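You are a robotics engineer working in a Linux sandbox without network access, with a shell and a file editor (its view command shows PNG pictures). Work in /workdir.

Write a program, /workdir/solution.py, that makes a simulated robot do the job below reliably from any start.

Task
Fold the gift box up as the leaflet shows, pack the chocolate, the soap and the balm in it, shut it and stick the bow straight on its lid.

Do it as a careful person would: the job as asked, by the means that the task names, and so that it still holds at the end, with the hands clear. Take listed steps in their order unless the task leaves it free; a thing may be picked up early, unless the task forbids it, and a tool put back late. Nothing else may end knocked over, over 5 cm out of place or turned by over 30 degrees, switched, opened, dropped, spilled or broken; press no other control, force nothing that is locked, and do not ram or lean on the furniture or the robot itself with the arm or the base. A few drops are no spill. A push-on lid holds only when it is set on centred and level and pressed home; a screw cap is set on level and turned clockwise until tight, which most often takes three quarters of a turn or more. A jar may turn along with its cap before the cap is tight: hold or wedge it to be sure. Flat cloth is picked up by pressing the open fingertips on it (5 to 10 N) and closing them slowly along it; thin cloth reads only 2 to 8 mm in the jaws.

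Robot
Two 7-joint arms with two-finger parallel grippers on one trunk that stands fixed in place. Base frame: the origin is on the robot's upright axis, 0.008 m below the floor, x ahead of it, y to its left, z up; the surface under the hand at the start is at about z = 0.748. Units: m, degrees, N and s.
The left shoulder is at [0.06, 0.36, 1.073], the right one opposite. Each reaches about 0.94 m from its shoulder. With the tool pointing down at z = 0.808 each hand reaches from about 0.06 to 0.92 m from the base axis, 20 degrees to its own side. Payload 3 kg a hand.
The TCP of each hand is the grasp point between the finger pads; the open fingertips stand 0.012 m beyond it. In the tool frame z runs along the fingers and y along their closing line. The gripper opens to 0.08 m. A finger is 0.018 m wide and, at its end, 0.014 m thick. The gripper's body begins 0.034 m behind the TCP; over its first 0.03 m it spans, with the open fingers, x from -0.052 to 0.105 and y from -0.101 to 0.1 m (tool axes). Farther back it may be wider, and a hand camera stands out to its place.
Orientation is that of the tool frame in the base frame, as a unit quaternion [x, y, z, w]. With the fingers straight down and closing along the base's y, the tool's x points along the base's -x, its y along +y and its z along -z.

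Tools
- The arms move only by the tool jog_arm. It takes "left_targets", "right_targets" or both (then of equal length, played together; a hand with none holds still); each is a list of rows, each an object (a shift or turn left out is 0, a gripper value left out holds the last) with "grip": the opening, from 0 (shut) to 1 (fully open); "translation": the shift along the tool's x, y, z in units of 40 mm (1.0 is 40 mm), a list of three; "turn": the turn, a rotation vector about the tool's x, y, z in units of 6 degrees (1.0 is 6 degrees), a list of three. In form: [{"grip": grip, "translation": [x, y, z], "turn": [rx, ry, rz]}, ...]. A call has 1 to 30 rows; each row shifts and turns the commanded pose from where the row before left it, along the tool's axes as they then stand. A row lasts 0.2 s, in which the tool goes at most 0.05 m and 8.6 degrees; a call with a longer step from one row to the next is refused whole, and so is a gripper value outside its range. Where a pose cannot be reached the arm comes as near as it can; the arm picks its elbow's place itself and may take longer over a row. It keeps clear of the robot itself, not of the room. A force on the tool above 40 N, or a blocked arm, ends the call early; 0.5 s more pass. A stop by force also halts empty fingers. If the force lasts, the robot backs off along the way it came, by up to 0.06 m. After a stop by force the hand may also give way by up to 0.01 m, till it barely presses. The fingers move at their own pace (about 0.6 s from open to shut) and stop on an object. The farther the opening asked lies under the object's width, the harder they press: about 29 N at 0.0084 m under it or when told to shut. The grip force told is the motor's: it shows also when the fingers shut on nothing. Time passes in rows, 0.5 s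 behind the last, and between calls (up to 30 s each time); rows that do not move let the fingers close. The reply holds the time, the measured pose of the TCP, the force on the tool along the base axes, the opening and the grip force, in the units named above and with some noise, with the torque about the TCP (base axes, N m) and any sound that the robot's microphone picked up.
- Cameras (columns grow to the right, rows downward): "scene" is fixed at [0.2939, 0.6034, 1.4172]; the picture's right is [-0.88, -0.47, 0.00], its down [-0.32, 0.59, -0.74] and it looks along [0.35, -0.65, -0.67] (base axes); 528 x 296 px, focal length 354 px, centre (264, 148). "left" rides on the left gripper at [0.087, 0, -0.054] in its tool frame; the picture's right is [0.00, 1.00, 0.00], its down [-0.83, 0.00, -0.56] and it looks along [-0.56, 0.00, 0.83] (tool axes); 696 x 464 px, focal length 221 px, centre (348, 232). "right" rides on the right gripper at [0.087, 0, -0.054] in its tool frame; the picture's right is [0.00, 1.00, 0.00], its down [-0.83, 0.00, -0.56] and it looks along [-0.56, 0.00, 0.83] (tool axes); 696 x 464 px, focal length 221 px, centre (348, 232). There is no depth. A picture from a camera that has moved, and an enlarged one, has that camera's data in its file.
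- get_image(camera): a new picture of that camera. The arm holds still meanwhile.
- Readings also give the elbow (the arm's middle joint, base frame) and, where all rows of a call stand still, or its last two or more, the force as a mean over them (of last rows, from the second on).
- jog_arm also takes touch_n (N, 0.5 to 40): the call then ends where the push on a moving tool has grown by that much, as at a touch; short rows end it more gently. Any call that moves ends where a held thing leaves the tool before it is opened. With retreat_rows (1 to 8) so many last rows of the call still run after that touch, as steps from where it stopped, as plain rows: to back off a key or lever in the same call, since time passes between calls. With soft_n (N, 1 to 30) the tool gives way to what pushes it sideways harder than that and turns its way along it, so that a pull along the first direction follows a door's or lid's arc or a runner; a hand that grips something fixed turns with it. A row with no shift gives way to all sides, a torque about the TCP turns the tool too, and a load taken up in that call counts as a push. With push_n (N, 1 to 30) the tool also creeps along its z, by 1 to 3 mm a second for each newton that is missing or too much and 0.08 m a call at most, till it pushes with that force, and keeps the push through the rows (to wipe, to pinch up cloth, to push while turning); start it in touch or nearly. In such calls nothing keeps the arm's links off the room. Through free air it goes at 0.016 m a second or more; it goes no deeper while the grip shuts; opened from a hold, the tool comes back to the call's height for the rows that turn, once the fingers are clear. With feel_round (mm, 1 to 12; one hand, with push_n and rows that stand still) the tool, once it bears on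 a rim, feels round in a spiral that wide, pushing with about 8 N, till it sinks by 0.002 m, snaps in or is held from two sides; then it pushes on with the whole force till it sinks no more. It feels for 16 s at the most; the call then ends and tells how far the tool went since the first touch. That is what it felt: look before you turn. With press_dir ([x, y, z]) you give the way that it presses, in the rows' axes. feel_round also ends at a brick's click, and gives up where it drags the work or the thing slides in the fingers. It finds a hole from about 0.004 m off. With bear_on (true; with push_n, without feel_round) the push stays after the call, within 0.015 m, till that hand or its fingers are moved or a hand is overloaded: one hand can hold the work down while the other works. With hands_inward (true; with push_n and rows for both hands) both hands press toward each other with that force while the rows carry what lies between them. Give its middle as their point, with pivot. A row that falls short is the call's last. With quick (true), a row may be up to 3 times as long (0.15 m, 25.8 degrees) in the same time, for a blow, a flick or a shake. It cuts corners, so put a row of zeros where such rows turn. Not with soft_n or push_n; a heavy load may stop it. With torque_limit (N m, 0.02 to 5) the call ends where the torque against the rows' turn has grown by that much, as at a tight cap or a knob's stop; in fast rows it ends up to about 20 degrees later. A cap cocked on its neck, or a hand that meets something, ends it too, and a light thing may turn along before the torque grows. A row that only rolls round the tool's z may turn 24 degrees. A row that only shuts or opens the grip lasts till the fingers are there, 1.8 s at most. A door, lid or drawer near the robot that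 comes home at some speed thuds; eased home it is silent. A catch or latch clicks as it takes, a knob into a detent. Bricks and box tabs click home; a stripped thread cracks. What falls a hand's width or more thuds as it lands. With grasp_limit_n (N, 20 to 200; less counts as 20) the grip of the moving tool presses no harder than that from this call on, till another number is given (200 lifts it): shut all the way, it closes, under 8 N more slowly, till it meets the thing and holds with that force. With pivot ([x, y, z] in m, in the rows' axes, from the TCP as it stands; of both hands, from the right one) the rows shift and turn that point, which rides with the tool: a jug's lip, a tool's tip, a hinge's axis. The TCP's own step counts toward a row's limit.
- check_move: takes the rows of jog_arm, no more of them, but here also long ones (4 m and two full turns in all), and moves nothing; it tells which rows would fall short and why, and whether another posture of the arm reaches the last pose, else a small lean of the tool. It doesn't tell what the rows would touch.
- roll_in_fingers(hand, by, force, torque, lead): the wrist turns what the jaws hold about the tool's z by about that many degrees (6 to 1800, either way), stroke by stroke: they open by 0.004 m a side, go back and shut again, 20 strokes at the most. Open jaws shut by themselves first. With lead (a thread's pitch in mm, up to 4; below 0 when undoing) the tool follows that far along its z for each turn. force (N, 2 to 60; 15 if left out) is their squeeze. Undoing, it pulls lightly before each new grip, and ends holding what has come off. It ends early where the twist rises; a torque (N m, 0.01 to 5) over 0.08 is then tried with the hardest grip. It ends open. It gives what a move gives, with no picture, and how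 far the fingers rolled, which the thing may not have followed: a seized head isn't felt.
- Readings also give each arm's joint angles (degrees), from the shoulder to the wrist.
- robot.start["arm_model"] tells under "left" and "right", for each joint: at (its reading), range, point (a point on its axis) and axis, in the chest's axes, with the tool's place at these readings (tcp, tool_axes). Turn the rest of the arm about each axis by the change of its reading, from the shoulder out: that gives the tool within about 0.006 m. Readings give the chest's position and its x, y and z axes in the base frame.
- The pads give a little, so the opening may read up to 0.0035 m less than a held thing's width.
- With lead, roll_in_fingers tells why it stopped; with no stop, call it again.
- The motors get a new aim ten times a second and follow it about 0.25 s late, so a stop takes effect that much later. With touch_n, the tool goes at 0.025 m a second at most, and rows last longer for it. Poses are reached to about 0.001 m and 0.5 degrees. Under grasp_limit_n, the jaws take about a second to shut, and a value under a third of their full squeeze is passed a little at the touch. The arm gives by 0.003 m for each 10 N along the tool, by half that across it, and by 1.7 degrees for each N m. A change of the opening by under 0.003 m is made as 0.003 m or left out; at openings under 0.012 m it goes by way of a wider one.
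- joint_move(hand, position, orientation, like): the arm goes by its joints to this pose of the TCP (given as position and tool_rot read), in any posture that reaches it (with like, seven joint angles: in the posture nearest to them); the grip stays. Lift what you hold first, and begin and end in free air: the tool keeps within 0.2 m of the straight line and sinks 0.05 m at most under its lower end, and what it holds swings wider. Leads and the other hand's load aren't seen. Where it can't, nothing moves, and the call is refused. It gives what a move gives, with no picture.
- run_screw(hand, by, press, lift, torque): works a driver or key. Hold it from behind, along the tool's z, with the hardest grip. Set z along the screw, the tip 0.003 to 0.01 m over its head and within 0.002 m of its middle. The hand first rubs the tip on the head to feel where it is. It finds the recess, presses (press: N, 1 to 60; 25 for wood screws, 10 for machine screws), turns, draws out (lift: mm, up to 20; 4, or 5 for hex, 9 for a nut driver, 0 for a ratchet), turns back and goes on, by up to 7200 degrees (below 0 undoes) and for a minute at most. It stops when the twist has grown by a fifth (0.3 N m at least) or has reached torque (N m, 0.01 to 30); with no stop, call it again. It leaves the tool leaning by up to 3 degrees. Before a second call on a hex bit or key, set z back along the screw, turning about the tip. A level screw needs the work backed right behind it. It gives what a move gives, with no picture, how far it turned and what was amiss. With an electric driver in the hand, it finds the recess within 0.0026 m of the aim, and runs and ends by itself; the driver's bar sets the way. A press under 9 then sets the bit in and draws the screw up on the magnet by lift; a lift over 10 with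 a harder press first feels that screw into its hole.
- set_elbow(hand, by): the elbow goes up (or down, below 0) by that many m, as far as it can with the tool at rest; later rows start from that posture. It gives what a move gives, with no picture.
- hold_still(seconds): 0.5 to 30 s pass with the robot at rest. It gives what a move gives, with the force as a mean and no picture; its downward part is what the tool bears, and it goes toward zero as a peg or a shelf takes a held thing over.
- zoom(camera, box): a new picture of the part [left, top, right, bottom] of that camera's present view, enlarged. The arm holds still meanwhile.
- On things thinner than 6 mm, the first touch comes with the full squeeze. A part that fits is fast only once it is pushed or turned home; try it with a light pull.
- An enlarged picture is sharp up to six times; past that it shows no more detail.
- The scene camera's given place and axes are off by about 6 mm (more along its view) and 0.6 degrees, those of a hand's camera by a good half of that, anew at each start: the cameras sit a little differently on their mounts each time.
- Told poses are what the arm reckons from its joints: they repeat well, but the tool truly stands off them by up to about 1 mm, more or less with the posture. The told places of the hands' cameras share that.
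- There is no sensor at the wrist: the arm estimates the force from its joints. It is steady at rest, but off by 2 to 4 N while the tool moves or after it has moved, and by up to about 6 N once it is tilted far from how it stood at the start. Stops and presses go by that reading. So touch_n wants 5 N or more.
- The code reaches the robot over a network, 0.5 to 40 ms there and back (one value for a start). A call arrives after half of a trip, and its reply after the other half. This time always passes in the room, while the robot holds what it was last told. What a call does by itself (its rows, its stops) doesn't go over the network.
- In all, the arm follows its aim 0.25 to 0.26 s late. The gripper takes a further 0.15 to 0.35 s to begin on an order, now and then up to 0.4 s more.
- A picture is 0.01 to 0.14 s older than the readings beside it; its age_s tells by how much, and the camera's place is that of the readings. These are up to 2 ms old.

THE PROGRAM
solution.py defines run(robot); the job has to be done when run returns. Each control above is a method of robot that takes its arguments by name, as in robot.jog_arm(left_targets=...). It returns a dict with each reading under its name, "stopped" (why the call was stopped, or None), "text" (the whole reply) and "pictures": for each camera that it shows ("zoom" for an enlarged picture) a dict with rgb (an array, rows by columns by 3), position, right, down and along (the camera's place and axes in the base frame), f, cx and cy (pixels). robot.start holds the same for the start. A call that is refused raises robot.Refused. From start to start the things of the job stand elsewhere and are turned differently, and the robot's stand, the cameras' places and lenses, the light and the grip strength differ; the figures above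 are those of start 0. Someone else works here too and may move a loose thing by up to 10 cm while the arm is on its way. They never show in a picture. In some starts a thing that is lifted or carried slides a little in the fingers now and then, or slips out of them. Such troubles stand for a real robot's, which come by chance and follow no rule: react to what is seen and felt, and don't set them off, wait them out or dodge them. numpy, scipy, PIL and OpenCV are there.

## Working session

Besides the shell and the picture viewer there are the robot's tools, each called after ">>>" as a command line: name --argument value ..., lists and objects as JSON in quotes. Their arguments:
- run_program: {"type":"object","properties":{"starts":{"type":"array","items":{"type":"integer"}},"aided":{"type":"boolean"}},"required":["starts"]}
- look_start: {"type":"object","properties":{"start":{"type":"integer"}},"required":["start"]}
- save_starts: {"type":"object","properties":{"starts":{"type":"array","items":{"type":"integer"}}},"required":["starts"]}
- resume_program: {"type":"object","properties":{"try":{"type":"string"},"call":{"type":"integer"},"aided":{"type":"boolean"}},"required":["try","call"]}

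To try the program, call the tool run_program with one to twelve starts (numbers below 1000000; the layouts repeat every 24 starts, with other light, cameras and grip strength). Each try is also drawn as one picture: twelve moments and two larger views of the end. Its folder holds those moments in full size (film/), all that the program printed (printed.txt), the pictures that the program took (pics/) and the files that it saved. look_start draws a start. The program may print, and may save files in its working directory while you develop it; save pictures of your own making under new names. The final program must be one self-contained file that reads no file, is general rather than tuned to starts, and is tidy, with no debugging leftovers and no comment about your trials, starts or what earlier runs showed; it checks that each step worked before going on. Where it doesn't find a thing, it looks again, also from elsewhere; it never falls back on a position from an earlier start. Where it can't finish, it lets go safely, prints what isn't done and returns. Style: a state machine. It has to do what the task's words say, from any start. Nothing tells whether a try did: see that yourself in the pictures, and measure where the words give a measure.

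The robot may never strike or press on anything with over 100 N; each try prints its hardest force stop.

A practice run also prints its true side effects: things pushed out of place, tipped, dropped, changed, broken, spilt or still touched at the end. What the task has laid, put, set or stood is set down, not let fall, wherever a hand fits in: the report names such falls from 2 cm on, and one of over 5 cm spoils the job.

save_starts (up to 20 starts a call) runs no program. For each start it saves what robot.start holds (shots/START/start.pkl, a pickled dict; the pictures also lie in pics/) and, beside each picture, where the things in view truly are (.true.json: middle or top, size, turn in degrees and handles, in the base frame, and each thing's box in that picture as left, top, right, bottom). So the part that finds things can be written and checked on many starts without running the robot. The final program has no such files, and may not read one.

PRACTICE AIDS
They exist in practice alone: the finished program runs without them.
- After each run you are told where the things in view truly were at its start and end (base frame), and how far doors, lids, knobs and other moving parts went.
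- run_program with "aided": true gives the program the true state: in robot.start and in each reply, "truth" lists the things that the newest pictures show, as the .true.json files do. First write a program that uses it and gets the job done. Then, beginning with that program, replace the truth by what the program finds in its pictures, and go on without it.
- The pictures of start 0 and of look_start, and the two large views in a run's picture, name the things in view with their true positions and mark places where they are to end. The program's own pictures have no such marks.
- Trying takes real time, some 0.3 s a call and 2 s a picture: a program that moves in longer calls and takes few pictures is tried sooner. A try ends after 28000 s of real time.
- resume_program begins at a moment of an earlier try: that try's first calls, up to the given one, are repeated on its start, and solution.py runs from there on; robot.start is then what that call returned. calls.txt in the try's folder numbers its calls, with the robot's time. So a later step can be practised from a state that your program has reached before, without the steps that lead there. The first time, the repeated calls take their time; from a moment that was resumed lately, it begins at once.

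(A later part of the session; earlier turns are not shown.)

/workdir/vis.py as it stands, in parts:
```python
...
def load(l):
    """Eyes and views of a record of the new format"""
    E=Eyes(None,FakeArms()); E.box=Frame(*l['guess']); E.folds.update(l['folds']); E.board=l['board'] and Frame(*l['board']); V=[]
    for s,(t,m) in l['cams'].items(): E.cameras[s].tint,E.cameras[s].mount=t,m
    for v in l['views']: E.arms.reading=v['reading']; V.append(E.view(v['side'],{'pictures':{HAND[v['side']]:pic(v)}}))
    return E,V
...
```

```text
truly, at the start (base frame, m): gift box middle [0.625, 0.227, 0.75], turned -83.0 degrees; chocolate middle [0.678, -0.197, 0.765], turned -83.0 degrees; gift box inside top [0.629, 0.227, 0.751], turned -83.0 degrees; soap middle [0.653, -0.113, 0.766], turned -83.0 degrees; balm middle [0.747, -0.102, 0.765], turned -83.0 degrees; bow middle [0.83, -0.165, 0.768], turned -83.0 degrees; gift box front wall middle [0.54, 0.216, 0.75], turned to 0.0 degrees (shut 90.0, open 0.0); gift box left front ear middle [0.528, 0.324, 0.75], turned to -0.0 degrees (shut 90.0, open 0.0); gift box right front ear middle [0.555, 0.109, 0.75], turned to -0.0 degrees (shut 90.0, open 0.0); gift box left outer wall middle [0.611, 0.342, 0.75], turned to -0.0 degrees (shut 90.0, open 0.0); gift box right outer wall middle [0.64, 0.112, 0.75], turned to -0.0 degrees (shut 90.0, open 0.0); gift box left wall top middle [0.607, 0.374, 0.75], turned to 0.0 degrees (shut 90.0, open 0.0); gift box back wall middle [0.711, 0.238, 0.75], turned to -0.0 degrees (shut 90.0, open 0.0); gift box right wall top middle [0.644, 0.08, 0.75], turned to 0.0 degrees (shut 90.0, open 0.0); gift box left inner wall middle [0.603, 0.406, 0.75], turned to 0.0 degrees (shut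 90.0, open 0.0); gift box left back ear middle [0.696, 0.345, 0.75], turned to 0.0 degrees (shut 90.0, open 0.0)
truly, at the end (base frame, m): bow middle [0.566, 0.103, 0.82], turned -85.0 degrees; gift box left wall top middle [0.556, 0.207, 0.81], turned to 90.5 degrees (shut 90.0, open 0.0); gift box right wall top middle [0.573, 0.041, 0.81], turned to 89.6 degrees (shut 90.0, open 0.0); gift box left outer wall middle [0.555, 0.21, 0.78], turned to 89.6 degrees (shut 90.0, open 0.0); gift box right outer wall middle [0.573, 0.038, 0.78], turned to 89.6 degrees (shut 90.0, open 0.0); gift box left lid wing middle [0.556, 0.202, 0.785], turned to 88.1 degrees (shut 90.0, open 0.0); gift box right lid wing middle [0.572, 0.046, 0.785], turned to 88.4 degrees (shut 90.0, open 0.0); gift box left inner wall middle [0.556, 0.205, 0.78], turned to 89.7 degrees (shut 90.0, open 0.0); gift box right inner wall middle [0.573, 0.043, 0.78], turned to 90.3 degrees (shut 90.0, open 0.0); gift board middle [0.742, -0.146, 0.753], turned -83.0 degrees; gift box lid middle [0.565, 0.124, 0.808], turned to 91.4 degrees (shut 90.0, open 0.0); gift box front wall middle [0.508, 0.118, 0.779], turned to 89.4 degrees (shut 90.0, open 0.0); gift box tuck flap middle [0.51, 0.118, 0.779], turned to 88.1 degrees (shut 90.0, open 0.0); gift box back wall middle [0.62, 0.13, 0.78], turned to 90.7 degrees (shut 90.0, open 0.0)
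truly, parts that move: gift box front wall turns from 90 (shut) to 0 (open) degrees: 0 at the start, -4.1 to 90.4 on the way, 89.4 at the end; gift box left front ear turns from 90 (shut) to 0 (open) degrees: -0 at the start, -0 to 137.2 on the way, 89.5 at the end; gift box right front ear turns from 90 (shut) to 0 (open) degrees: -0 at the start, -0 to 137.5 on the way, 89.5 at the end; gift box left outer wall turns from 90 (shut) to 0 (open) degrees: -0 at the start, -1.1 to 90.4 on the way, 89.6 at the end; gift box right outer wall turns from 90 (shut) to 0 (open) degrees: -0 at the start, -1.3 to 90.4 on the way, 89.6 at the end; gift box left wall top turns from 90 (shut) to 0 (open) degrees: 0 at the start, 0 to 103.3 on the way, 90.5 at the end; gift box back wall turns from 90 (shut) to 0 (open) degrees: -0 at the start, -0.7 to 140.8 on the way, 90.7 at the end; gift box right wall top turns from 90 (shut) to 0 (open) degrees: 0 at the start, -0.1 to 102.1 on the way, 89.6 at the end

start 119: the program ran to its end; ended at 358 s after 210 calls; force stops 0; side effects: none; picture: runs/072_start119/film.png
truly, at the start (base frame, m): gift box middle [0.695, 0.167, 0.743], turned -89.0 degrees; chocolate middle [0.855, -0.097, 0.758], turned 95.0 degrees; gift box inside top [0.699, 0.167, 0.744], turned -89.0 degrees; soap middle [0.878, -0.181, 0.759], turned 95.0 degrees; balm middle [0.783, -0.19, 0.759], turned 95.0 degrees; bow middle [0.702, -0.124, 0.761], turned 95.0 degrees; gift box left front ear middle [0.609, 0.274, 0.743], turned to -0.0 degrees (shut 90.0, open 0.0); gift box front wall middle [0.609, 0.166, 0.743], turned to 0.0 degrees (shut 90.0, open 0.0); gift box right front ear middle [0.612, 0.058, 0.743], turned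 to -0.0 degrees (shut 90.0, open 0.0); gift box left outer wall middle [0.693, 0.283, 0.743], turned to -0.0 degrees (shut 90.0, open 0.0); gift box left wall top middle [0.693, 0.315, 0.743], turned to 0.0 degrees (shut 90.0, open 0.0); gift box left inner wall middle [0.692, 0.347, 0.743], turned to 0.0 degrees (shut 90.0, open 0.0); gift box right outer wall middle [0.696, 0.051, 0.743], turned to -0.0 degrees (shut 90.0, open 0.0); gift board middle [0.789, -0.146, 0.746], turned 95.0 degrees; gift box right wall top middle [0.697, 0.019, 0.743], turned to 0.0 degrees (shut 90.0, open 0.0); gift box left back ear middle [0.778, 0.276, 0.743], turned to 0.0 degrees (shut 90.0, open 0.0)
truly, at the end (base frame, m): gift box middle [0.617, 0.111, 0.743], turned -86.0 degrees; chocolate middle [0.855, -0.097, 0.758], turned 95.0 degrees; gift box inside top [0.621, 0.111, 0.744], turned -86.0 degrees; soap middle [0.878, -0.181, 0.759], turned 95.0 degrees; balm middle [0.783, -0.19, 0.759], turned 95.0 degrees; bow middle [0.702, -0.124, 0.761], turned 95.0 degrees; gift box right lid wing middle [0.707, 0.017, 0.852], turned to -0.1 degrees (shut 90.0, open 0.0); gift box left lid wing middle [0.693, 0.216, 0.853], turned to 0.8 degrees (shut 90.0, open 0.0); gift board middle [0.789, -0.146, 0.746], turned 95.0 degrees; gift box tuck flap middle [0.712, 0.117, 0.922], turned to 60.0 degrees (shut 90.0, open 0.0); gift box left wall top middle [0.611, 0.194, 0.803], turned to 91.2 degrees (shut 90.0, open 0.0); gift box left outer wall middle [0.611, 0.197, 0.773], turned to 89.6 degrees (shut 90.0, open 0.0); gift box left inner wall middle [0.611, 0.192, 0.774], turned to 89.1 degrees (shut 90.0, open 0.0); gift box lid middle [0.699, 0.116, 0.851], turned to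 -28.8 degrees (shut 90.0, open 0.0); gift box right wall top middle [0.622, 0.027, 0.803], turned to 89.4 degrees (shut 90.0, open 0.0); gift box right outer wall middle [0.622, 0.025, 0.773], turned to 89.6 degrees (shut 90.0, open 0.0)
truly, parts that move: gift box left front ear turns from 90 (shut) to 0 (open) degrees: -0 at the start, -0 to 136.9 on the way, 89.5 at the end; gift box front wall turns from 90 (shut) to 0 (open) degrees: 0 at the start, -4.1 to 90.5 on the way, 90 at the end; gift box right front ear turns from 90 (shut) to 0 (open) degrees: -0 at the start, -0 to 137.7 on the way, 89.5 at the end; gift box left outer wall turns from 90 (shut) to 0 (open) degrees: -0 at the start, -1.5 to 90.4 on the way, 89.6 at the end; gift box left wall top turns from 90 (shut) to 0 (open) degrees: 0 at the start, 0 to 103.7 on the way, 91.2 at the end; gift box left inner wall turns from 90 (shut) to 0 (open) degrees: 0 at the start, 0 to 107.1 on the way, 89.1 at the end; gift box right outer wall turns from 90 (shut) to 0 (open) degrees: -0 at the start, -1.7 to 90.4 on the way, 89.6 at the end; gift box right wall top turns from 90 (shut) to 0 (open) degrees: 0 at the start, 0 to 102.7 on the way, 89.4 at the end
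pick_gift: a pose is out of reach
pick_gift: a pose is out of reach
pick_gift: a pose is out of reach
let_go: a pose is out of reach
let_go: a pose is out of reach
let_go: a pose is out of reach
let_go: a pose is out of reach
let_go: a pose is out of reach
Not done: pack the chocolate, pack the soap, pack the balm, shut the lid, stick the bow on

start 120: the program ran to its end; ended at 537 s after 309 calls; force stops 2, the hardest at 48 N; side effects: none; picture: runs/072_start120/film.png
truly, at the start (base frame, m): gift box middle [0.557, 0.116, 0.747], turned -117.0 degrees; chocolate middle [0.628, -0.334, 0.762], turned -2.0 degrees; gift box inside top [0.56, 0.114, 0.748], turned -117.0 degrees; soap middle [0.541, -0.347, 0.763], turned -2.0 degrees; balm middle [0.544, -0.252, 0.763], turned -2.0 degrees; bow middle [0.619, -0.179, 0.765], turned -2.0 degrees; gift box front wall middle [0.481, 0.155, 0.747], turned to 0.0 degrees (shut 90.0, open 0.0); gift box left front ear middle [0.531, 0.251, 0.747], turned to -0.0 degrees (shut 90.0, open 0.0); gift box right front ear middle [0.433, 0.058, 0.747], turned to -0.0 degrees (shut 90.0, open 0.0); gift box left outer wall middle [0.61, 0.219, 0.747], turned to -0.0 degrees (shut 90.0, open 0.0); gift box right outer wall middle [0.504, 0.013, 0.747], turned to -0.0 degrees (shut 90.0, open 0.0); gift box back wall middle [0.634, 0.077, 0.747], turned to -0.0 degrees (shut 90.0, open 0.0); gift box left wall top middle [0.624, 0.248, 0.747], turned to 0.0 degrees (shut 90.0, open 0.0); gift box right wall top middle [0.49, -0.016, 0.747], turned to 0.0 degrees (shut 90.0, open 0.0); gift board middle [0.587, -0.263, 0.75], turned -2.0 degrees; gift box left back ear middle [0.681, 0.174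, 0.747], turned to 0.0 degrees (shut 90.0, open 0.0)
truly, at the end (base frame, m): bow middle [0.56, 0.017, 0.817], turned -86.0 degrees; gift board middle [0.587, -0.263, 0.75], turned -2.0 degrees; gift box left wall top middle [0.553, 0.121, 0.807], turned to 90.7 degrees (shut 90.0, open 0.0); gift box right wall top middle [0.564, -0.046, 0.807], turned to 89.3 degrees (shut 90.0, open 0.0); gift box left outer wall middle [0.553, 0.123, 0.777], turned to 89.6 degrees (shut 90.0, open 0.0); gift box right outer wall middle [0.564, -0.049, 0.777], turned to 89.6 degrees (shut 90.0, open 0.0); gift box left lid wing middle [0.553, 0.115, 0.782], turned to 88.1 degrees (shut 90.0, open 0.0); gift box right lid wing middle [0.563, -0.041, 0.782], turned to 88.4 degrees (shut 90.0, open 0.0); gift box left inner wall middle [0.553, 0.118, 0.778], turned to 89.4 degrees (shut 90.0, open 0.0); gift box right inner wall middle [0.564, -0.044, 0.778], turned to 90.6 degrees (shut 90.0, open 0.0); gift box lid middle [0.559, 0.037, 0.805], turned to 91.4 degrees (shut 90.0, open 0.0); gift box front wall middle [0.502, 0.034, 0.777], turned to 89.3 degrees (shut 90.0, open 0.0); gift box tuck flap middle [0.505, 0.034, 0.776], turned to 88.2 degrees (shut 90.0, open 0.0); gift box back wall middle [0.614, 0.041, 0.777], turned to 90.8 degrees (shut 90.0, open 0.0)
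truly, parts that move: gift box front wall turns from 90 (shut) to 0 (open) degrees: 0 at the start, -4.1 to 90.2 on the way, 89.3 at the end; gift box left front ear turns from 90 (shut) to 0 (open) degrees: -0 at the start, -0 to 137.5 on the way, 89.5 at the end; gift box right front ear turns from 90 (shut) to 0 (open) degrees: -0 at the start, -0 to 137 on the way, 89.5 at the end; gift box left outer wall turns from 90 (shut) to 0 (open) degrees: -0 at the start, -1.5 to 90.4 on the way, 89.6 at the end; gift box right outer wall turns from 90 (shut) to 0 (open) degrees: -0 at the start, -2.5 to 90.4 on the way, 89.6 at the end; gift box back wall turns from 90 (shut) to 0 (open) degrees: -0 at the start, -0.8 to 141.7 on the way, 90.8 at the end; gift box left wall top turns from 90 (shut) to 0 (open) degrees: 0 at the start, 0 to 103.5 on the way, 90.7 at the end; gift box right wall top turns from 90 (shut) to 0 (open) degrees: 0 at the start, 0 to 99.9 on the way, 89.3 at the end

start 121: the program ran to its end; ended at 562 s after 317 calls; force stops 0; side effects: none; picture: runs/072_start121/film.png
truly, at the start (base frame, m): gift box middle [0.583, 0.228, 0.74], turned -92.0 degrees; chocolate middle [0.728, -0.093, 0.755], turned 100.0 degrees; gift box inside top [0.587, 0.228, 0.741], turned -92.0 degrees; soap middle [0.758, -0.175, 0.756], turned 100.0 degrees; balm middle [0.664, -0.191, 0.756], turned 100.0 degrees; bow middle [0.578, -0.132, 0.759], turned 100.0 degrees; gift box front wall middle [0.497, 0.231, 0.74], turned to 0.0 degrees (shut 90.0, open 0.0); gift box left outer wall middle [0.586, 0.344, 0.74], turned to -0.0 degrees (shut 90.0, open 0.0); gift box left front ear middle [0.501, 0.339, 0.74], turned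 to -0.0 degrees (shut 90.0, open 0.0); gift box back wall middle [0.669, 0.226, 0.74], turned to -0.0 degrees (shut 90.0, open 0.0); gift board middle [0.667, -0.147, 0.743], turned 100.0 degrees; gift box right outer wall middle [0.579, 0.112, 0.74], turned to -0.0 degrees (shut 90.0, open 0.0); gift box right front ear middle [0.495, 0.123, 0.74], turned to -0.0 degrees (shut 90.0, open 0.0); gift box left wall top middle [0.587, 0.376, 0.74], turned to 0.0 degrees (shut 90.0, open 0.0); gift box left back ear middle [0.67, 0.334, 0.74], turned to 0.0 degrees (shut 90.0, open 0.0); gift box right wall top middle [0.578, 0.08, 0.74], turned to 0.0 degrees (shut 90.0, open 0.0)
truly, at the end (base frame, m): bow middle [0.559, 0.146, 0.811], turned -91.0 degrees; gift board middle [0.667, -0.147, 0.743], turned 100.0 degrees; gift box left wall top middle [0.552, 0.246, 0.8], turned to 89.9 degrees (shut 90.0, open 0.0); gift box right wall top middle [0.563, 0.079, 0.8], turned to 89.8 degrees (shut 90.0, open 0.0); gift box left outer wall middle [0.552, 0.249, 0.771], turned to 89.6 degrees (shut 90.0, open 0.0); gift box right outer wall middle [0.563, 0.077, 0.771], turned to 89.6 degrees (shut 90.0, open 0.0); gift box left lid wing middle [0.553, 0.241, 0.776], turned to 88.1 degrees (shut 90.0, open 0.0); gift box right lid wing middle [0.562, 0.085, 0.776], turned to 88.4 degrees (shut 90.0, open 0.0); gift box left inner wall middle [0.553, 0.244, 0.771], turned to 90.2 degrees (shut 90.0, open 0.0); gift box right inner wall middle [0.563, 0.082, 0.771], turned to 90.1 degrees (shut 90.0, open 0.0); gift box lid middle [0.558, 0.163, 0.798], turned to 91.5 degrees (shut 90.0, open 0.0); gift box front wall middle [0.501, 0.159, 0.77], turned to 89.4 degrees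 (shut 90.0, open 0.0); gift box tuck flap middle [0.504, 0.159, 0.769], turned to 88.0 degrees (shut 90.0, open 0.0); gift box back wall middle [0.613, 0.166, 0.77], turned to 90.7 degrees (shut 90.0, open 0.0)
truly, parts that move: gift box front wall turns from 90 (shut) to 0 (open) degrees: 0 at the start, -4.2 to 90.3 on the way, 89.4 at the end; gift box left outer wall turns from 90 (shut) to 0 (open) degrees: -0 at the start, -1.5 to 90.4 on the way, 89.6 at the end; gift box left front ear turns from 90 (shut) to 0 (open) degrees: -0 at the start, -0 to 137.9 on the way, 89.5 at the end; gift box back wall turns from 90 (shut) to 0 (open) degrees: -0 at the start, -0.7 to 141.6 on the way, 90.7 at the end; gift box right outer wall turns from 90 (shut) to 0 (open) degrees: -0 at the start, -2.3 to 90.4 on the way, 89.6 at the end; gift box right front ear turns from 90 (shut) to 0 (open) degrees: -0 at the start, -0 to 138 on the way, 89.5 at the end; gift box left wall top turns from 90 (shut) to 0 (open) degrees: 0 at the start, 0 to 103.7 on the way, 89.9 at the end; gift box left back ear turns from 90 (shut) to 0 (open) degrees: 0 at the start, -1.2 to 151.1 on the way, 89.5 at the end

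start 122: the program ran to its end; ended at 536 s after 305 calls; force stops 0; side effects: none; picture: runs/072_start122/film.png
truly, at the start (base frame, m): gift box middle [0.564, 0.258, 0.75], turned -102.0 degrees; chocolate middle [0.559, -0.088, 0.765], turned -95.0 degrees; gift box inside top [0.568, 0.257, 0.751], turned -102.0 degrees; soap middle [0.551, -0.001, 0.766], turned -95.0 degrees; balm middle [0.646, -0.009, 0.765], turned -95.0 degrees; bow middle [0.715, -0.088, 0.768], turned -95.0 degrees; gift board middle [0.633, -0.051, 0.753], turned -95.0 degrees; gift box front wall middle [0.48, 0.276, 0.75], turned to 0.0 degrees (shut 90.0, open 0.0); gift box right front ear middle [0.459, 0.17, 0.75], turned to -0.0 degrees (shut 90.0, open 0.0); gift box right outer wall middle [0.54, 0.145, 0.75], turned to -0.0 degrees (shut 90.0, open 0.0); gift box left front ear middle [0.504, 0.382, 0.75], turned to -0.0 degrees (shut 90.0, open 0.0); gift box back wall middle [0.648, 0.24, 0.75], turned to -0.0 degrees (shut 90.0, open 0.0); gift box left outer wall middle [0.588, 0.372, 0.75], turned to -0.0 degrees (shut 90.0, open 0.0); gift box right wall top middle [0.533, 0.113, 0.75], turned to 0.0 degrees (shut 90.0, open 0.0); gift box right back ear middle [0.624, 0.135, 0.75], turned to 0.0 degrees (shut 90.0, open 0.0); gift box left wall top middle [0.595, 0.403, 0.75], turned to 0.0 degrees (shut 90.0, open 0.0)
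truly, at the end (base frame, m): bow middle [0.559, 0.193, 0.82], turned -85.0 degrees; gift board middle [0.633, -0.051, 0.753], turned -95.0 degrees; gift box left wall top middle [0.549, 0.297, 0.81], turned to 91.2 degrees (shut 90.0, open 0.0); gift box right wall top middle [0.566, 0.131, 0.81], turned to 89.8 degrees (shut 90.0, open 0.0); gift box left outer wall middle [0.548, 0.3, 0.78], turned to 89.6 degrees (shut 90.0, open 0.0); gift box left lid wing middle [0.549, 0.292, 0.785], turned to 88.1 degrees (shut 90.0, open 0.0); gift box right outer wall middle [0.566, 0.128, 0.78], turned to 89.6 degrees (shut 90.0, open 0.0); gift box left inner wall middle [0.549, 0.295, 0.78], turned to 88.9 degrees (shut 90.0, open 0.0); gift box right lid wing middle [0.565, 0.136, 0.785], turned to 88.5 degrees (shut 90.0, open 0.0); gift box right inner wall middle [0.566, 0.133, 0.78], turned to 90.1 degrees (shut 90.0, open 0.0); gift box lid middle [0.558, 0.214, 0.808], turned to 91.4 degrees (shut 90.0, open 0.0); gift box front wall middle [0.501, 0.208, 0.779], turned to 89.4 degrees (shut 90.0, open 0.0); gift box tuck flap middle [0.503, 0.208, 0.779], turned to 88.2 degrees (shut 90.0, open 0.0); gift box back wall middle [0.613, 0.22, 0.78], turned to 90.8 degrees (shut 90.0, open 0.0)
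truly, parts that move: gift box front wall turns from 90 (shut) to 0 (open) degrees: 0 at the start, -4.1 to 90.6 on the way, 89.4 at the end; gift box right front ear turns from 90 (shut) to 0 (open) degrees: -0 at the start, -0 to 137.2 on the way, 89.5 at the end; gift box right outer wall turns from 90 (shut) to 0 (open) degrees: -0 at the start, -1.6 to 90.4 on the way, 89.6 at the end; gift box left front ear turns from 90 (shut) to 0 (open) degrees: -0 at the start, -0 to 137.6 on the way, 89.5 at the end; gift box back wall turns from 90 (shut) to 0 (open) degrees: -0 at the start, -0.7 to 141.5 on the way, 90.8 at the end; gift box left outer wall turns from 90 (shut) to 0 (open) degrees: -0 at the start, -1.4 to 90.4 on the way, 89.6 at the end; gift box right wall top turns from 90 (shut) to 0 (open) degrees: 0 at the start, -0.1 to 99.9 on the way, 89.8 at the end; gift box right back ear turns from 90 (shut) to 0 (open) degrees: 0 at the start, -4.7 to 147.9 on the way, 89.5 at the end

start 123: the program ran to its end; ended at 566 s after 341 calls; force stops 1, the hardest at 40 N; side effects: none; picture: runs/072_start123/film.png
truly, at the start (base frame, m): gift box middle [0.592, 0.191, 0.734], turned -92.0 degrees; chocolate middle [0.597, -0.226, 0.749], turned -82.0 degrees; gift box inside top [0.596, 0.191, 0.735], turned -92.0 degrees; soap middle [0.57, -0.143, 0.75], turned -82.0 degrees; balm middle [0.664, -0.13, 0.749], turned -82.0 degrees; bow middle [0.748, -0.192, 0.752], turned -82.0 degrees; gift box left outer wall middle [0.596, 0.307, 0.734], turned to -0.0 degrees (shut 90.0, open 0.0); gift box left back ear middle [0.68, 0.296, 0.734], turned to 0.0 degrees (shut 90.0, open 0.0); gift box left wall top middle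 [0.597, 0.339, 0.734], turned to 0.0 degrees (shut 90.0, open 0.0); gift box back wall middle [0.678, 0.188, 0.734], turned to -0.0 degrees (shut 90.0, open 0.0); gift box left inner wall middle [0.598, 0.371, 0.734], turned to 0.0 degrees (shut 90.0, open 0.0); gift box left front ear middle [0.511, 0.302, 0.734], turned to -0.0 degrees (shut 90.0, open 0.0); gift box front wall middle [0.506, 0.194, 0.734], turned to 0.0 degrees (shut 90.0, open 0.0); gift board middle [0.66, -0.174, 0.737], turned -82.0 degrees; gift box left lid wing middle [0.767, 0.285, 0.734], turned to 0.0 degrees (shut 90.0, open 0.0); gift box lid middle [0.762, 0.185, 0.734], turned to -0.0 degrees (shut 90.0, open 0.0)
truly, at the end (base frame, m): bow middle [0.556, 0.064, 0.804], turned -85.0 degrees; gift board middle [0.66, -0.173, 0.737], turned -82.0 degrees; gift box left wall top middle [0.549, 0.167, 0.794], turned to 89.9 degrees (shut 90.0, open 0.0); gift box right wall top middle [0.563, 0.0, 0.794], turned to 90.5 degrees (shut 90.0, open 0.0); gift box left outer wall middle [0.549, 0.169, 0.764], turned to 89.6 degrees (shut 90.0, open 0.0); gift box right outer wall middle [0.563, -0.002, 0.764], turned to 89.6 degrees (shut 90.0, open 0.0); gift box left lid wing middle [0.549, 0.161, 0.769], turned to 88.1 degrees (shut 90.0, open 0.0); gift box left inner wall middle [0.549, 0.165, 0.764], turned to 90.2 degrees (shut 90.0, open 0.0); gift box right lid wing middle [0.562, 0.006, 0.769], turned to 88.4 degrees (shut 90.0, open 0.0); gift box right inner wall middle [0.563, 0.003, 0.764], turned to 89.4 degrees (shut 90.0, open 0.0); gift box lid middle [0.556, 0.084, 0.792], turned to 91.3 degrees (shut 90.0, open 0.0); gift box front wall middle [0.5, 0.079, 0.763],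 turned to 89.4 degrees (shut 90.0, open 0.0); gift box tuck flap middle [0.502, 0.079, 0.763], turned to 88.2 degrees (shut 90.0, open 0.0); gift box back wall middle [0.611, 0.088, 0.764], turned to 90.8 degrees (shut 90.0, open 0.0)
truly, parts that move: gift box left outer wall turns from 90 (shut) to 0 (open) degrees: -0 at the start, -1.8 to 90.4 on the way, 89.6 at the end; gift box left back ear turns from 90 (shut) to 0 (open) degrees: 0 at the start, -1.1 to 148.5 on the way, 89.5 at the end; gift box left wall top turns from 90 (shut) to 0 (open) degrees: 0 at the start, 0 to 103.9 on the way, 89.9 at the end; gift box back wall turns from 90 (shut) to 0 (open) degrees: -0 at the start, -0.7 to 143.1 on the way, 90.8 at the end; gift box left inner wall turns from 90 (shut) to 0 (open) degrees: 0 at the start, 0 to 103.6 on the way, 90.2 at the end; gift box left front ear turns from 90 (shut) to 0 (open) degrees: -0 at the start, -0 to 137.7 on the way, 89.5 at the end; gift box front wall turns from 90 (shut) to 0 (open) degrees: 0 at the start, -4.4 to 90.3 on the way, 89.4 at the end; gift box left lid wing turns from 90 (shut) to 0 (open) degrees: 0 at the start, -0.1 to 123.1 on the way, 88.1 at the end
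pick_gift: the chocolate is not in the hand
pack_gift: the balm is not in the hand
```

```bash
cd /workdir; tail -52 runs/072_start119/calls.txt | tr '\n' ';'; python3 - <<'E'
import glob,json,numpy as np
np.set_printoptions(precision=3,suppress=True)
for f in sorted(glob.glob('/workdir/runs/072_start119/pics/*_right.json'))[-14:]:
    j=json.load(open(f)); a=np.array(j['along']); r=np.array(j['right']); d=np.array(j['down']); p=np.array(j['position'])
    z=0.83*a-0.56*d; x=-0.56*a-0.83*d
    print(f[-14:], p-0.087*x+0.054*z, x, z)
E
grep -n "shoulder\|joint" runs/070_start95/log.txt | head; sed -n '/begin_packing/,/fold_wings/p' runs/070_start95/log.txt | cut -c1-220 | head -90
```

```text
159 297.6 s jog_arm;160 298.9 s jog_arm;161 300.4 s jog_arm;162 301.3 s jog_arm;163 302.4 s jog_arm;164 304.1 s jog_arm;165 307.2 s joint_move;166 309.1 s jog_arm;167 309.1 s get_image;168 309.1 s get_image;169 311.6 s jog_arm;170 311.6 s get_image;171 314.9 s jog_arm;172 315.7 s jog_arm;173 317.3 s jog_arm;174 318.6 s jog_arm;175 321.6 s jog_arm;176 322.7 s jog_arm;177 323.4 s jog_arm;178 324.8 s jog_arm;179 325.6 s joint_move;180 327.5 s jog_arm;181 327.5 s get_image;182 327.5 s get_image;183 329.8 s jog_arm;184 329.8 s get_image;185 332.5 s jog_arm;186 333.4 s jog_arm;187 334.8 s jog_arm;188 336.2 s jog_arm;189 338.6 s jog_arm;190 339.5 s jog_arm;191 340.2 s jog_arm;192 340.9 s jog_arm;193 341.9 s joint_move;194 343.8 s jog_arm;195 343.8 s get_image;196 343.9 s get_image;197 346.2 s jog_arm;198 346.2 s get_image;199 348.9 s jog_arm;200 349.6 s jog_arm;201 351.3 s jog_arm;202 352.2 s jog_arm;203 352.9 s jog_arm;204 353.8 s jog_arm;205 354.5 s jog_arm;206 355.4 s jog_arm;207 356.1 s jog_arm;208 356.8 s jog_arm;209 357.5 s jog_arm;210 358.2 s jog_arm;000_right.json [ 0.605 -0.226  1.056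] [-1.001  0.    -0.003] [ 0.003  0.001 -1.001]
001_right.json [ 0.605 -0.226  1.056] [-1.001  0.    -0.002] [ 0.002  0.    -1.001]
004_right.json [ 0.54  -0.038  0.981] [-0.642 -0.768 -0.001] [ 0.001  0.    -1.001]
008_right.json [ 0.54  -0.039  0.981] [-0.85   0.4   -0.347] [ 0.315 -0.145 -0.939]
018_right.json [0.602 0.044 0.964] [-1.001 -0.005 -0.002] [ 0.002  0.004 -1.001]
061_right.json [ 0.598 -0.092  0.973] [0.177 0.502 0.849] [ 0.276  0.802 -0.532]
091_right.json [ 0.615 -0.041  0.873] [-0.076  0.707  0.705] [-0.079  0.7   -0.711]
129_right.json [0.539 0.024 0.934] [ 0.124 -0.962 -0.247] [ 0.319  0.274 -0.909]
203_right.json [0.628 0.092 0.933] [-0.999 -0.063 -0.001] [ 0.001 -0.003 -1.001]
205_right.json [ 0.769 -0.148  0.932] [-0.999 -0.067 -0.001] [ 0.001  0.002 -1.001]
218_right.json [0.628 0.091 0.934] [-0.999 -0.064  0.   ] [-0.    -0.001 -1.001]
220_right.json [ 0.77  -0.147  0.932] [-0.999 -0.068 -0.002] [ 0.001  0.005 -1.001]
233_right.json [0.627 0.091 0.933] [-0.999 -0.065  0.   ] [ 0.    -0.004 -1.001]
235_right.json [ 0.77  -0.147  0.932] [-0.999 -0.069 -0.   ] [ 0.     0.001 -1.001]
begin_packing 307.7
inspect_box 313.7
  fit#7 0.84 d[0,0 y0] err[0,0,0 y0] lid=62/61
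  covered 0
  see#7 chocolate 0.31
seek_gift 315.6
  see#8 chocolate 0.79 err[0,-2 y-0]
  see#8 soap 0.78 err[-1,-2 y0]
  see#8 balm 1.00 err[0,0 y0]
  see#8 bow 0.33
pick_gift 318.3
  see#9 chocolate 0.69 err[0,0 y-0]
  chocolate 327.1  | 0,0,0 y-0 R[250,164,25]F[2,0,1]w41.6
bring_back 328.0
pack_gift 328.0
  down 335.2  | -10,-7,0 y-3 R[-31,4,30]F[1,0,0]w41.6
    chocolate -32,4,9 y180 t0
inspect_box 337.2
  fit#11 0.76 d[-9,-3 y-3] err[1,5,0 y1] lid=65/61
  covered 3464
  see#11 chocolate 0.64 err[0,-3 y1]
seek_gift 338.9
  see#12 soap 0.78 err[0,-2 y0]
  see#12 balm 1.00 err[1,0 y0]
  see#12 bow 0.35
pick_gift 342.5
  see#13 soap 0.71 err[0,0 y1]
  soap 349.8  | -1,-4,0 y-1 R[335,190,27]F[1,-1,-1]w53.3
bring_back 351.3
pack_gift 351.3
  down 358.5  | -1,-4,0 y-1 R[22,-32,37]F[3,0,2]w52.9
    soap 30,-19,10 y-179 t0
inspect_box 360.5
  fit#15 0.86 d[0,-5 y0] err[1,1,0 y-0] lid=62/61
  covered 4916
  see#15 soap 0.65 err[2,-3 y3]
seek_gift 361.8
  see#16 balm 1.00 err[1,0 y0]
  see#16 bow 0.31
pick_gift 364.4
  see#17 balm 1.00 err[0,1 y0]
  balm 370.4  | -1,-1,0 y0 R[341,106,28]F[2,-1,-1]w46.1
bring_back 371.3
pack_gift 371.3
  down 378.9 lid=-32 | -1,-1,0 y0 R[27,26,32]F[3,-1,1]w43.9
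    balm 27,29,18 y-175 t27
inspect_box 381.1
  fit#19 0.88 d[0,1 y-0] err[1,1,0 y1] lid=61/60
  covered 5032
  see#19 balm 0.94 err[0,0 y0]
fold_wings 382.2
```

View /workdir/runs/072_start119/film.png

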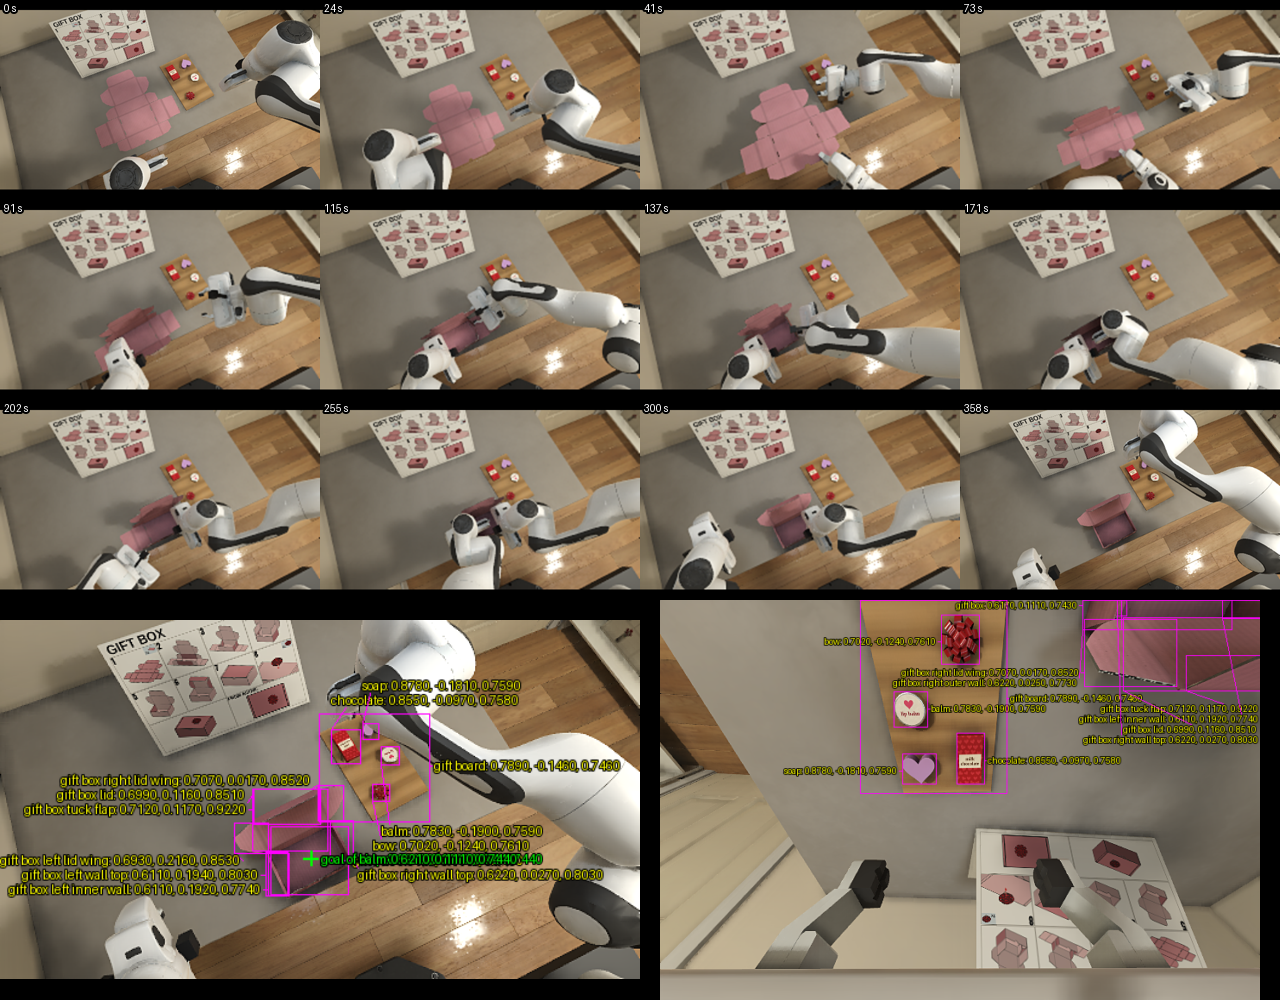

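>>> save_starts --starts '[95,119]'

```text
shots/95: start.pkl, pics/000_scene.true.json, pics/000_right.true.json, pics/000_left.true.json
shots/119: start.pkl, pics/000_scene.true.json, pics/000_right.true.json, pics/000_left.true.json
```

```bash
cd /workdir; cat kin.py; cat dry2.py; ls shots
```

```text
import pickle,numpy as np
from lib import *
ST=pickle.load(open('/workdir/shots/19/start.pkl','rb'))
M={h:{k:np.array(v,float) for k,v in m.items()} for h,m in ST['arm_model'].items()}
C=A(*ST['chest position']); LIM=M['left']['range']
def rod(a,t):
    K=np.array([[0,-a[2],a[1]],[a[2],0,-a[0]],[-a[1],a[0],0]]); return np.eye(3)+np.sin(t)*K+(1-np.cos(t))*K@K
def fk(h,q):
    m=M[h]; R=np.eye(3); t=C.copy(); ax=[];pt=[]
    for i in range(7):
        a=unit(m['axis'][i]);p=m['point'][i]
        ax.append(R@a);pt.append(R@p+t)
        Q=rod(a,np.radians(q[i]-m['at'][i])); t=t+R@(p-Q@p); R=R@Q
    p=R@m['tcp']+t; ax=np.array(ax);pt=np.array(pt)
    return p,R@m['tool_axes'].T,np.vstack([np.cross(ax,p-pt).T,ax.T]),pt
def step(h,q,p,R,W=np.ones(7),n=4):
    q=q.copy()
    for _ in range(n):
        p0,R0,J,_=fk(h,q); E=R@R0.T
        e=np.r_[p-p0,0.5*A(E[2,1]-E[1,2],E[0,2]-E[2,0],E[1,0]-E[0,1])]
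        w=W.copy()
        for _ in range(3):
            dq=np.degrees(w*(J.T@np.linalg.solve((J*w)@J.T+1e-5*np.eye(6),e)))
            bad=((q+dq<LIM[:,0])|(q+dq>LIM[:,1]))&(w>0)
            if not bad.any(): break
            w[bad]=0
        q=np.clip(q+dq*min(1,10/(np.abs(dq).max()+1e-9)),LIM[:,0],LIM[:,1])
        if np.abs(e).max()<2e-3: break
    return q,np.linalg.norm(p-fk(h,q)[0])
class Fake:
    """kinematics only"""
    class Refused(Exception): pass
    def __init__(s,st=ST,truth=None):
        s.q={h:A(*st[h+'_joint angles']) for h in M}; s.w={h:0.08 for h in M}; s.t=0; s.truth=truth; s.note=''
        s.c={h:fk(h,s.q[h])[:2] for h in M}; s.start=s.read(); s.trace={h:[] for h in M}
    def read(s):
        r={'t':round(s.t,1),'stopped':None,'text':'t: '+s.note,'truth':s.truth}; s.note=''
        for h in M:
            p,R,_,pt=fk(h,s.q[h]); r.update({h+'_position':p,h+'_tool_rot':Rot.from_matrix(R).as_quat(),h+'_force':[0,0,0],h+'_grasp_force':0,h+'_width':max(s.w[h],0.0019),h+'_joint angles':s.q[h],h+'_elbow':pt[3]})
        return r
    def jog_arm(s,**k):
        for h in M:
            rows=k.get(h+'_targets') or []
            for row in rows:
                p,R=s.c[h]; d=R@A(*row.get('translation',(0,0,0)))*0.04; rv=np.radians(A(*row.get('turn',(0,0,0)))*6)
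                q0=s.q[h]
                for f in(0.5,1):
                    s.c[h]=(p+d*f,R@Rot.from_rotvec(rv*f).as_matrix()); s.q[h],e=step(h,s.q[h],*s.c[h])
                if e>0.002: s.note=f'\n{h} SHORT {e:.3f}'
                s.trace[h].append(s.q[h]); s.w[h]=row.get('grip',s.w[h]/0.08)*0.08
            if rows: n=len(rows)
        s.t+=0.2*n+0.5; return s.read()
    def hold_still(s,seconds): s.t+=seconds; return s.read()
    def zoom(s,**k): return {}
def family(h,q,n=60):
    """self motion through q"""
    p,R=fk(h,q)[:2]; out=[]
    for sg in(-1,1):
        c=q.copy(); d=None; L=[]
        for i in range(n):
            v=np.linalg.svd(fk(h,c)[2])[2][-1]
            v=v*(sg*np.sign(v[2]) if d is None else np.sign(v@d)); d=v
            c=c+v*6
            if ((c<LIM[:,0])|(c>LIM[:,1])).any(): break
            c,_=step(h,c,p,R); L.append(c)
        out=L[::-1]+[q] if sg<0 else out+L
    return np.array(out)
"""dry2.py STARTS.. : kinematic run of the aided build; prints warnings merged over the starts"""
import sys,pickle,os,inspect,collections
os.environ['OMP_NUM_THREADS']=os.environ['OPENBLAS_NUM_THREADS']='1'
import numpy as np
from lib import *
import kin,dry,ut
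rd=lambda n:open('/workdir/src/'+n).read()
HEAD=rd('a_base.py')+rd('b_eyes.py')+rd('c_moves.py'); JOB=rd('d_job.py'); SRC=HEAD+JOB+rd('dev.py'); FIRST=HEAD.count('\n')
EDGE={0: (0.434, 0.0), 1: (0.452, 5.0), 2: (0.426, 2.5), 3: (0.452, -2.5), 4: (0.456, 7.0), 5: (0.48, -4.5), 6: (0.484, -2.25), 7: (0.476, -4.25), 8: (0.452, -2.5), 9: (0.43, -1.0), 10: (0.486, -6.0), 11: (0.462, 1.0), 12: (0.474, -2.75), 13: (0.49, -4.5), 14: (0.462, -1.5), 15: (0.484, -3.0), 16: (0.486, 0.75), 17: (0.454, -0.75), 18: (0.492, -3.25), 19: (0.47, -2.25), 20: (0.498, -2.5), 21: (0.466, 3.5), 22: (0.47, 6.0), 23: (0.426, 1.25)}
class D(dry.Dry):
    def where(s):
        f=sys._getframe(); out=None
        while f:
            if f.f_code.co_filename=='solution.py' and f.f_code.co_name!='run': out=(f.f_lineno-FIRST,f.f_code.co_name)
            f=f.f_back
        return out
    def report(s,note):
        if note: s.W[note.split()[0][0]+'.SHORT']=(-1000*float(note.split()[-1]) if note[-1].isdigit() else -1,0)
        for n,(d,i) in s.W.items(): s.warn.append((s.where(),n,d))
    def joint_move(s,hand,position,orientation,like=None):
        q0=s.q[hand]; c=(A(*position),Rot.from_quat(orientation).as_matrix()); q1,e=dry.near(hand,*c,like); s.W={}
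        for f in np.linspace(0,1,9)[1:]:
            s.q[hand]=q0+(q1-q0)*f; s.c[hand]=kin.fk(hand,s.q[hand])[:2]; s.check([hand])
        s.c[hand]=c; s.report('JM SHORT' if e>0.002 else ''); s.t+=3
        s.phases[hand].append({'at':s.where(),'like':tuple(like),'poses':[c],'q':[q1],'o':s.B and s.B.o}); return s.read()
    def check(s,hs,i=0):
        dry.Dry.check(s,hs,i)
        if sys._getframe(1).f_code.co_name=='jog_arm':
            for h in hs: s.phases[h][-1]['poses'].append(s.c[h]); s.phases[h][-1]['q'].append(s.q[h])
    def read(s):
        r=dry.Dry.read(s); r['text']='t: '+r['text'][3:]
        if sys._getframe(1).f_code.co_filename.endswith('dry.py'): r['text']+='\nheard: click'
        return r
def one(a):
    k,geom=a
    os.makedirs(f'/workdir/tmp/d{k}',exist_ok=True); os.chdir(f'/workdir/tmp/d{k}')
    G={}; exec(compile(SRC,'solution.py','exec'),G)
    R=D(*dry.start([str(k)])); R.warn=[]; R.geom=geom; R.start.update({n:kin.ST[n] for n in('chest position','arm_model')}); R.phases={h:[{'at':(0,'start'),'like':None,'poses':[R.c[h]],'q':[R.q[h]]}] for h in kin.M}
    class B: pass
    def shape(job,**kw):
        b=B(); b.o=job.box.origin/1000; b.R=rot(Z,job.box.yaw); R.note_(b,**kw); G['ANG'].update(kw)
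    G.update(DRY=True,dev_shape=shape,dev_state=lambda *a:0,dev_thing=lambda *a:0,dev_reading=lambda r:0)
    G['dev_truth'](R.start); E=G['Eyes']; tf=G['true_frame']; Fr=G['Frame']; packed={}; moved={}
    class V: balance=lambda s:0
    def cal(s,*a): s.box=tf()
    def furn(s,v):
        o=s.box.origin; s.edge=Fr(A(EDGE[k][0]*1000+4,o[1],o[2]),EDGE[k][1]-90); s.board=tf('chocolate').moved(-43.5,69.5); s.board.origin[2]=o[2]
    def gift(s,v,n,around,reach):
        t=tf(n); t.origin[2]=G['TRUTH'][n]['foot_top_z'][0]*1000
        if n=='bow': t=t.moved(yaw=float(os.environ.get('BOWYAW',0)))
        mv=eval(os.environ.get('MOVE','{}'))
        if n in mv and G['STATE'][0]!='survey' and (n!='bow' or s.folds['lid']>160): t=moved.setdefault(n,s.box.moved(*mv[n]))
        if n in packed: t=s.box.moved(*G['GIFTS'][n].place)
        if np.abs(t.origin-around)[:2].max()<reach: s.gifts[n]=t; return t
    E.covered=lambda s,v:0; E.view=lambda s,side:V(); E.overlay=E.calibrate=cal; E.find_furniture=furn; E.find_gift=gift; E.fit=lambda s,v,f:s.folds.update(f)
    G['dev_thing']=lambda j,n:packed.update({n:1}); G['Job'].holds=lambda s,n:True; G['dev_end']=lambda j:0
    def stop(j): raise SystemError
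    G['dev_setback']=stop
    try: G['run'](R)
    except SystemError: print(k,'setback in',G['STATE'][0])
    pass; return k,R.warn,R.t,R.phases
if __name__=='__main__':
    from multiprocessing import Pool
    geom='-g' in sys.argv; ks=[int(x) for x in sys.argv[1:] if x[0]!='-'] or range(24)
    res=Pool().map(one,[(k,geom) for k in ks]); W=collections.defaultdict(dict)
    for k,w,t,_ in res:
        for at,n,d in w: W[at,n][k]=min(d,W[at,n].get(k,99))
    L=collections.defaultdict(list)
    for (at,n),v in sorted(W.items()): k=min(v,key=v.get); L[at].append(f'{n}:{v[k]:.0f}'+(f'(s{k} x{len(v)})' if len(ks)>1 else ''))
    for at,l in L.items(): print(*at,*l)
    print('t',round(res[0][2])); pickle.dump({k:p for k,_,_,p in res},open('/workdir/tmp/phases.pkl','wb'))
0
1
10
11
119
12
13
14
15
16
17
18
19
2
20
21
22
23
3
4
5
6
7
8
9
95
```

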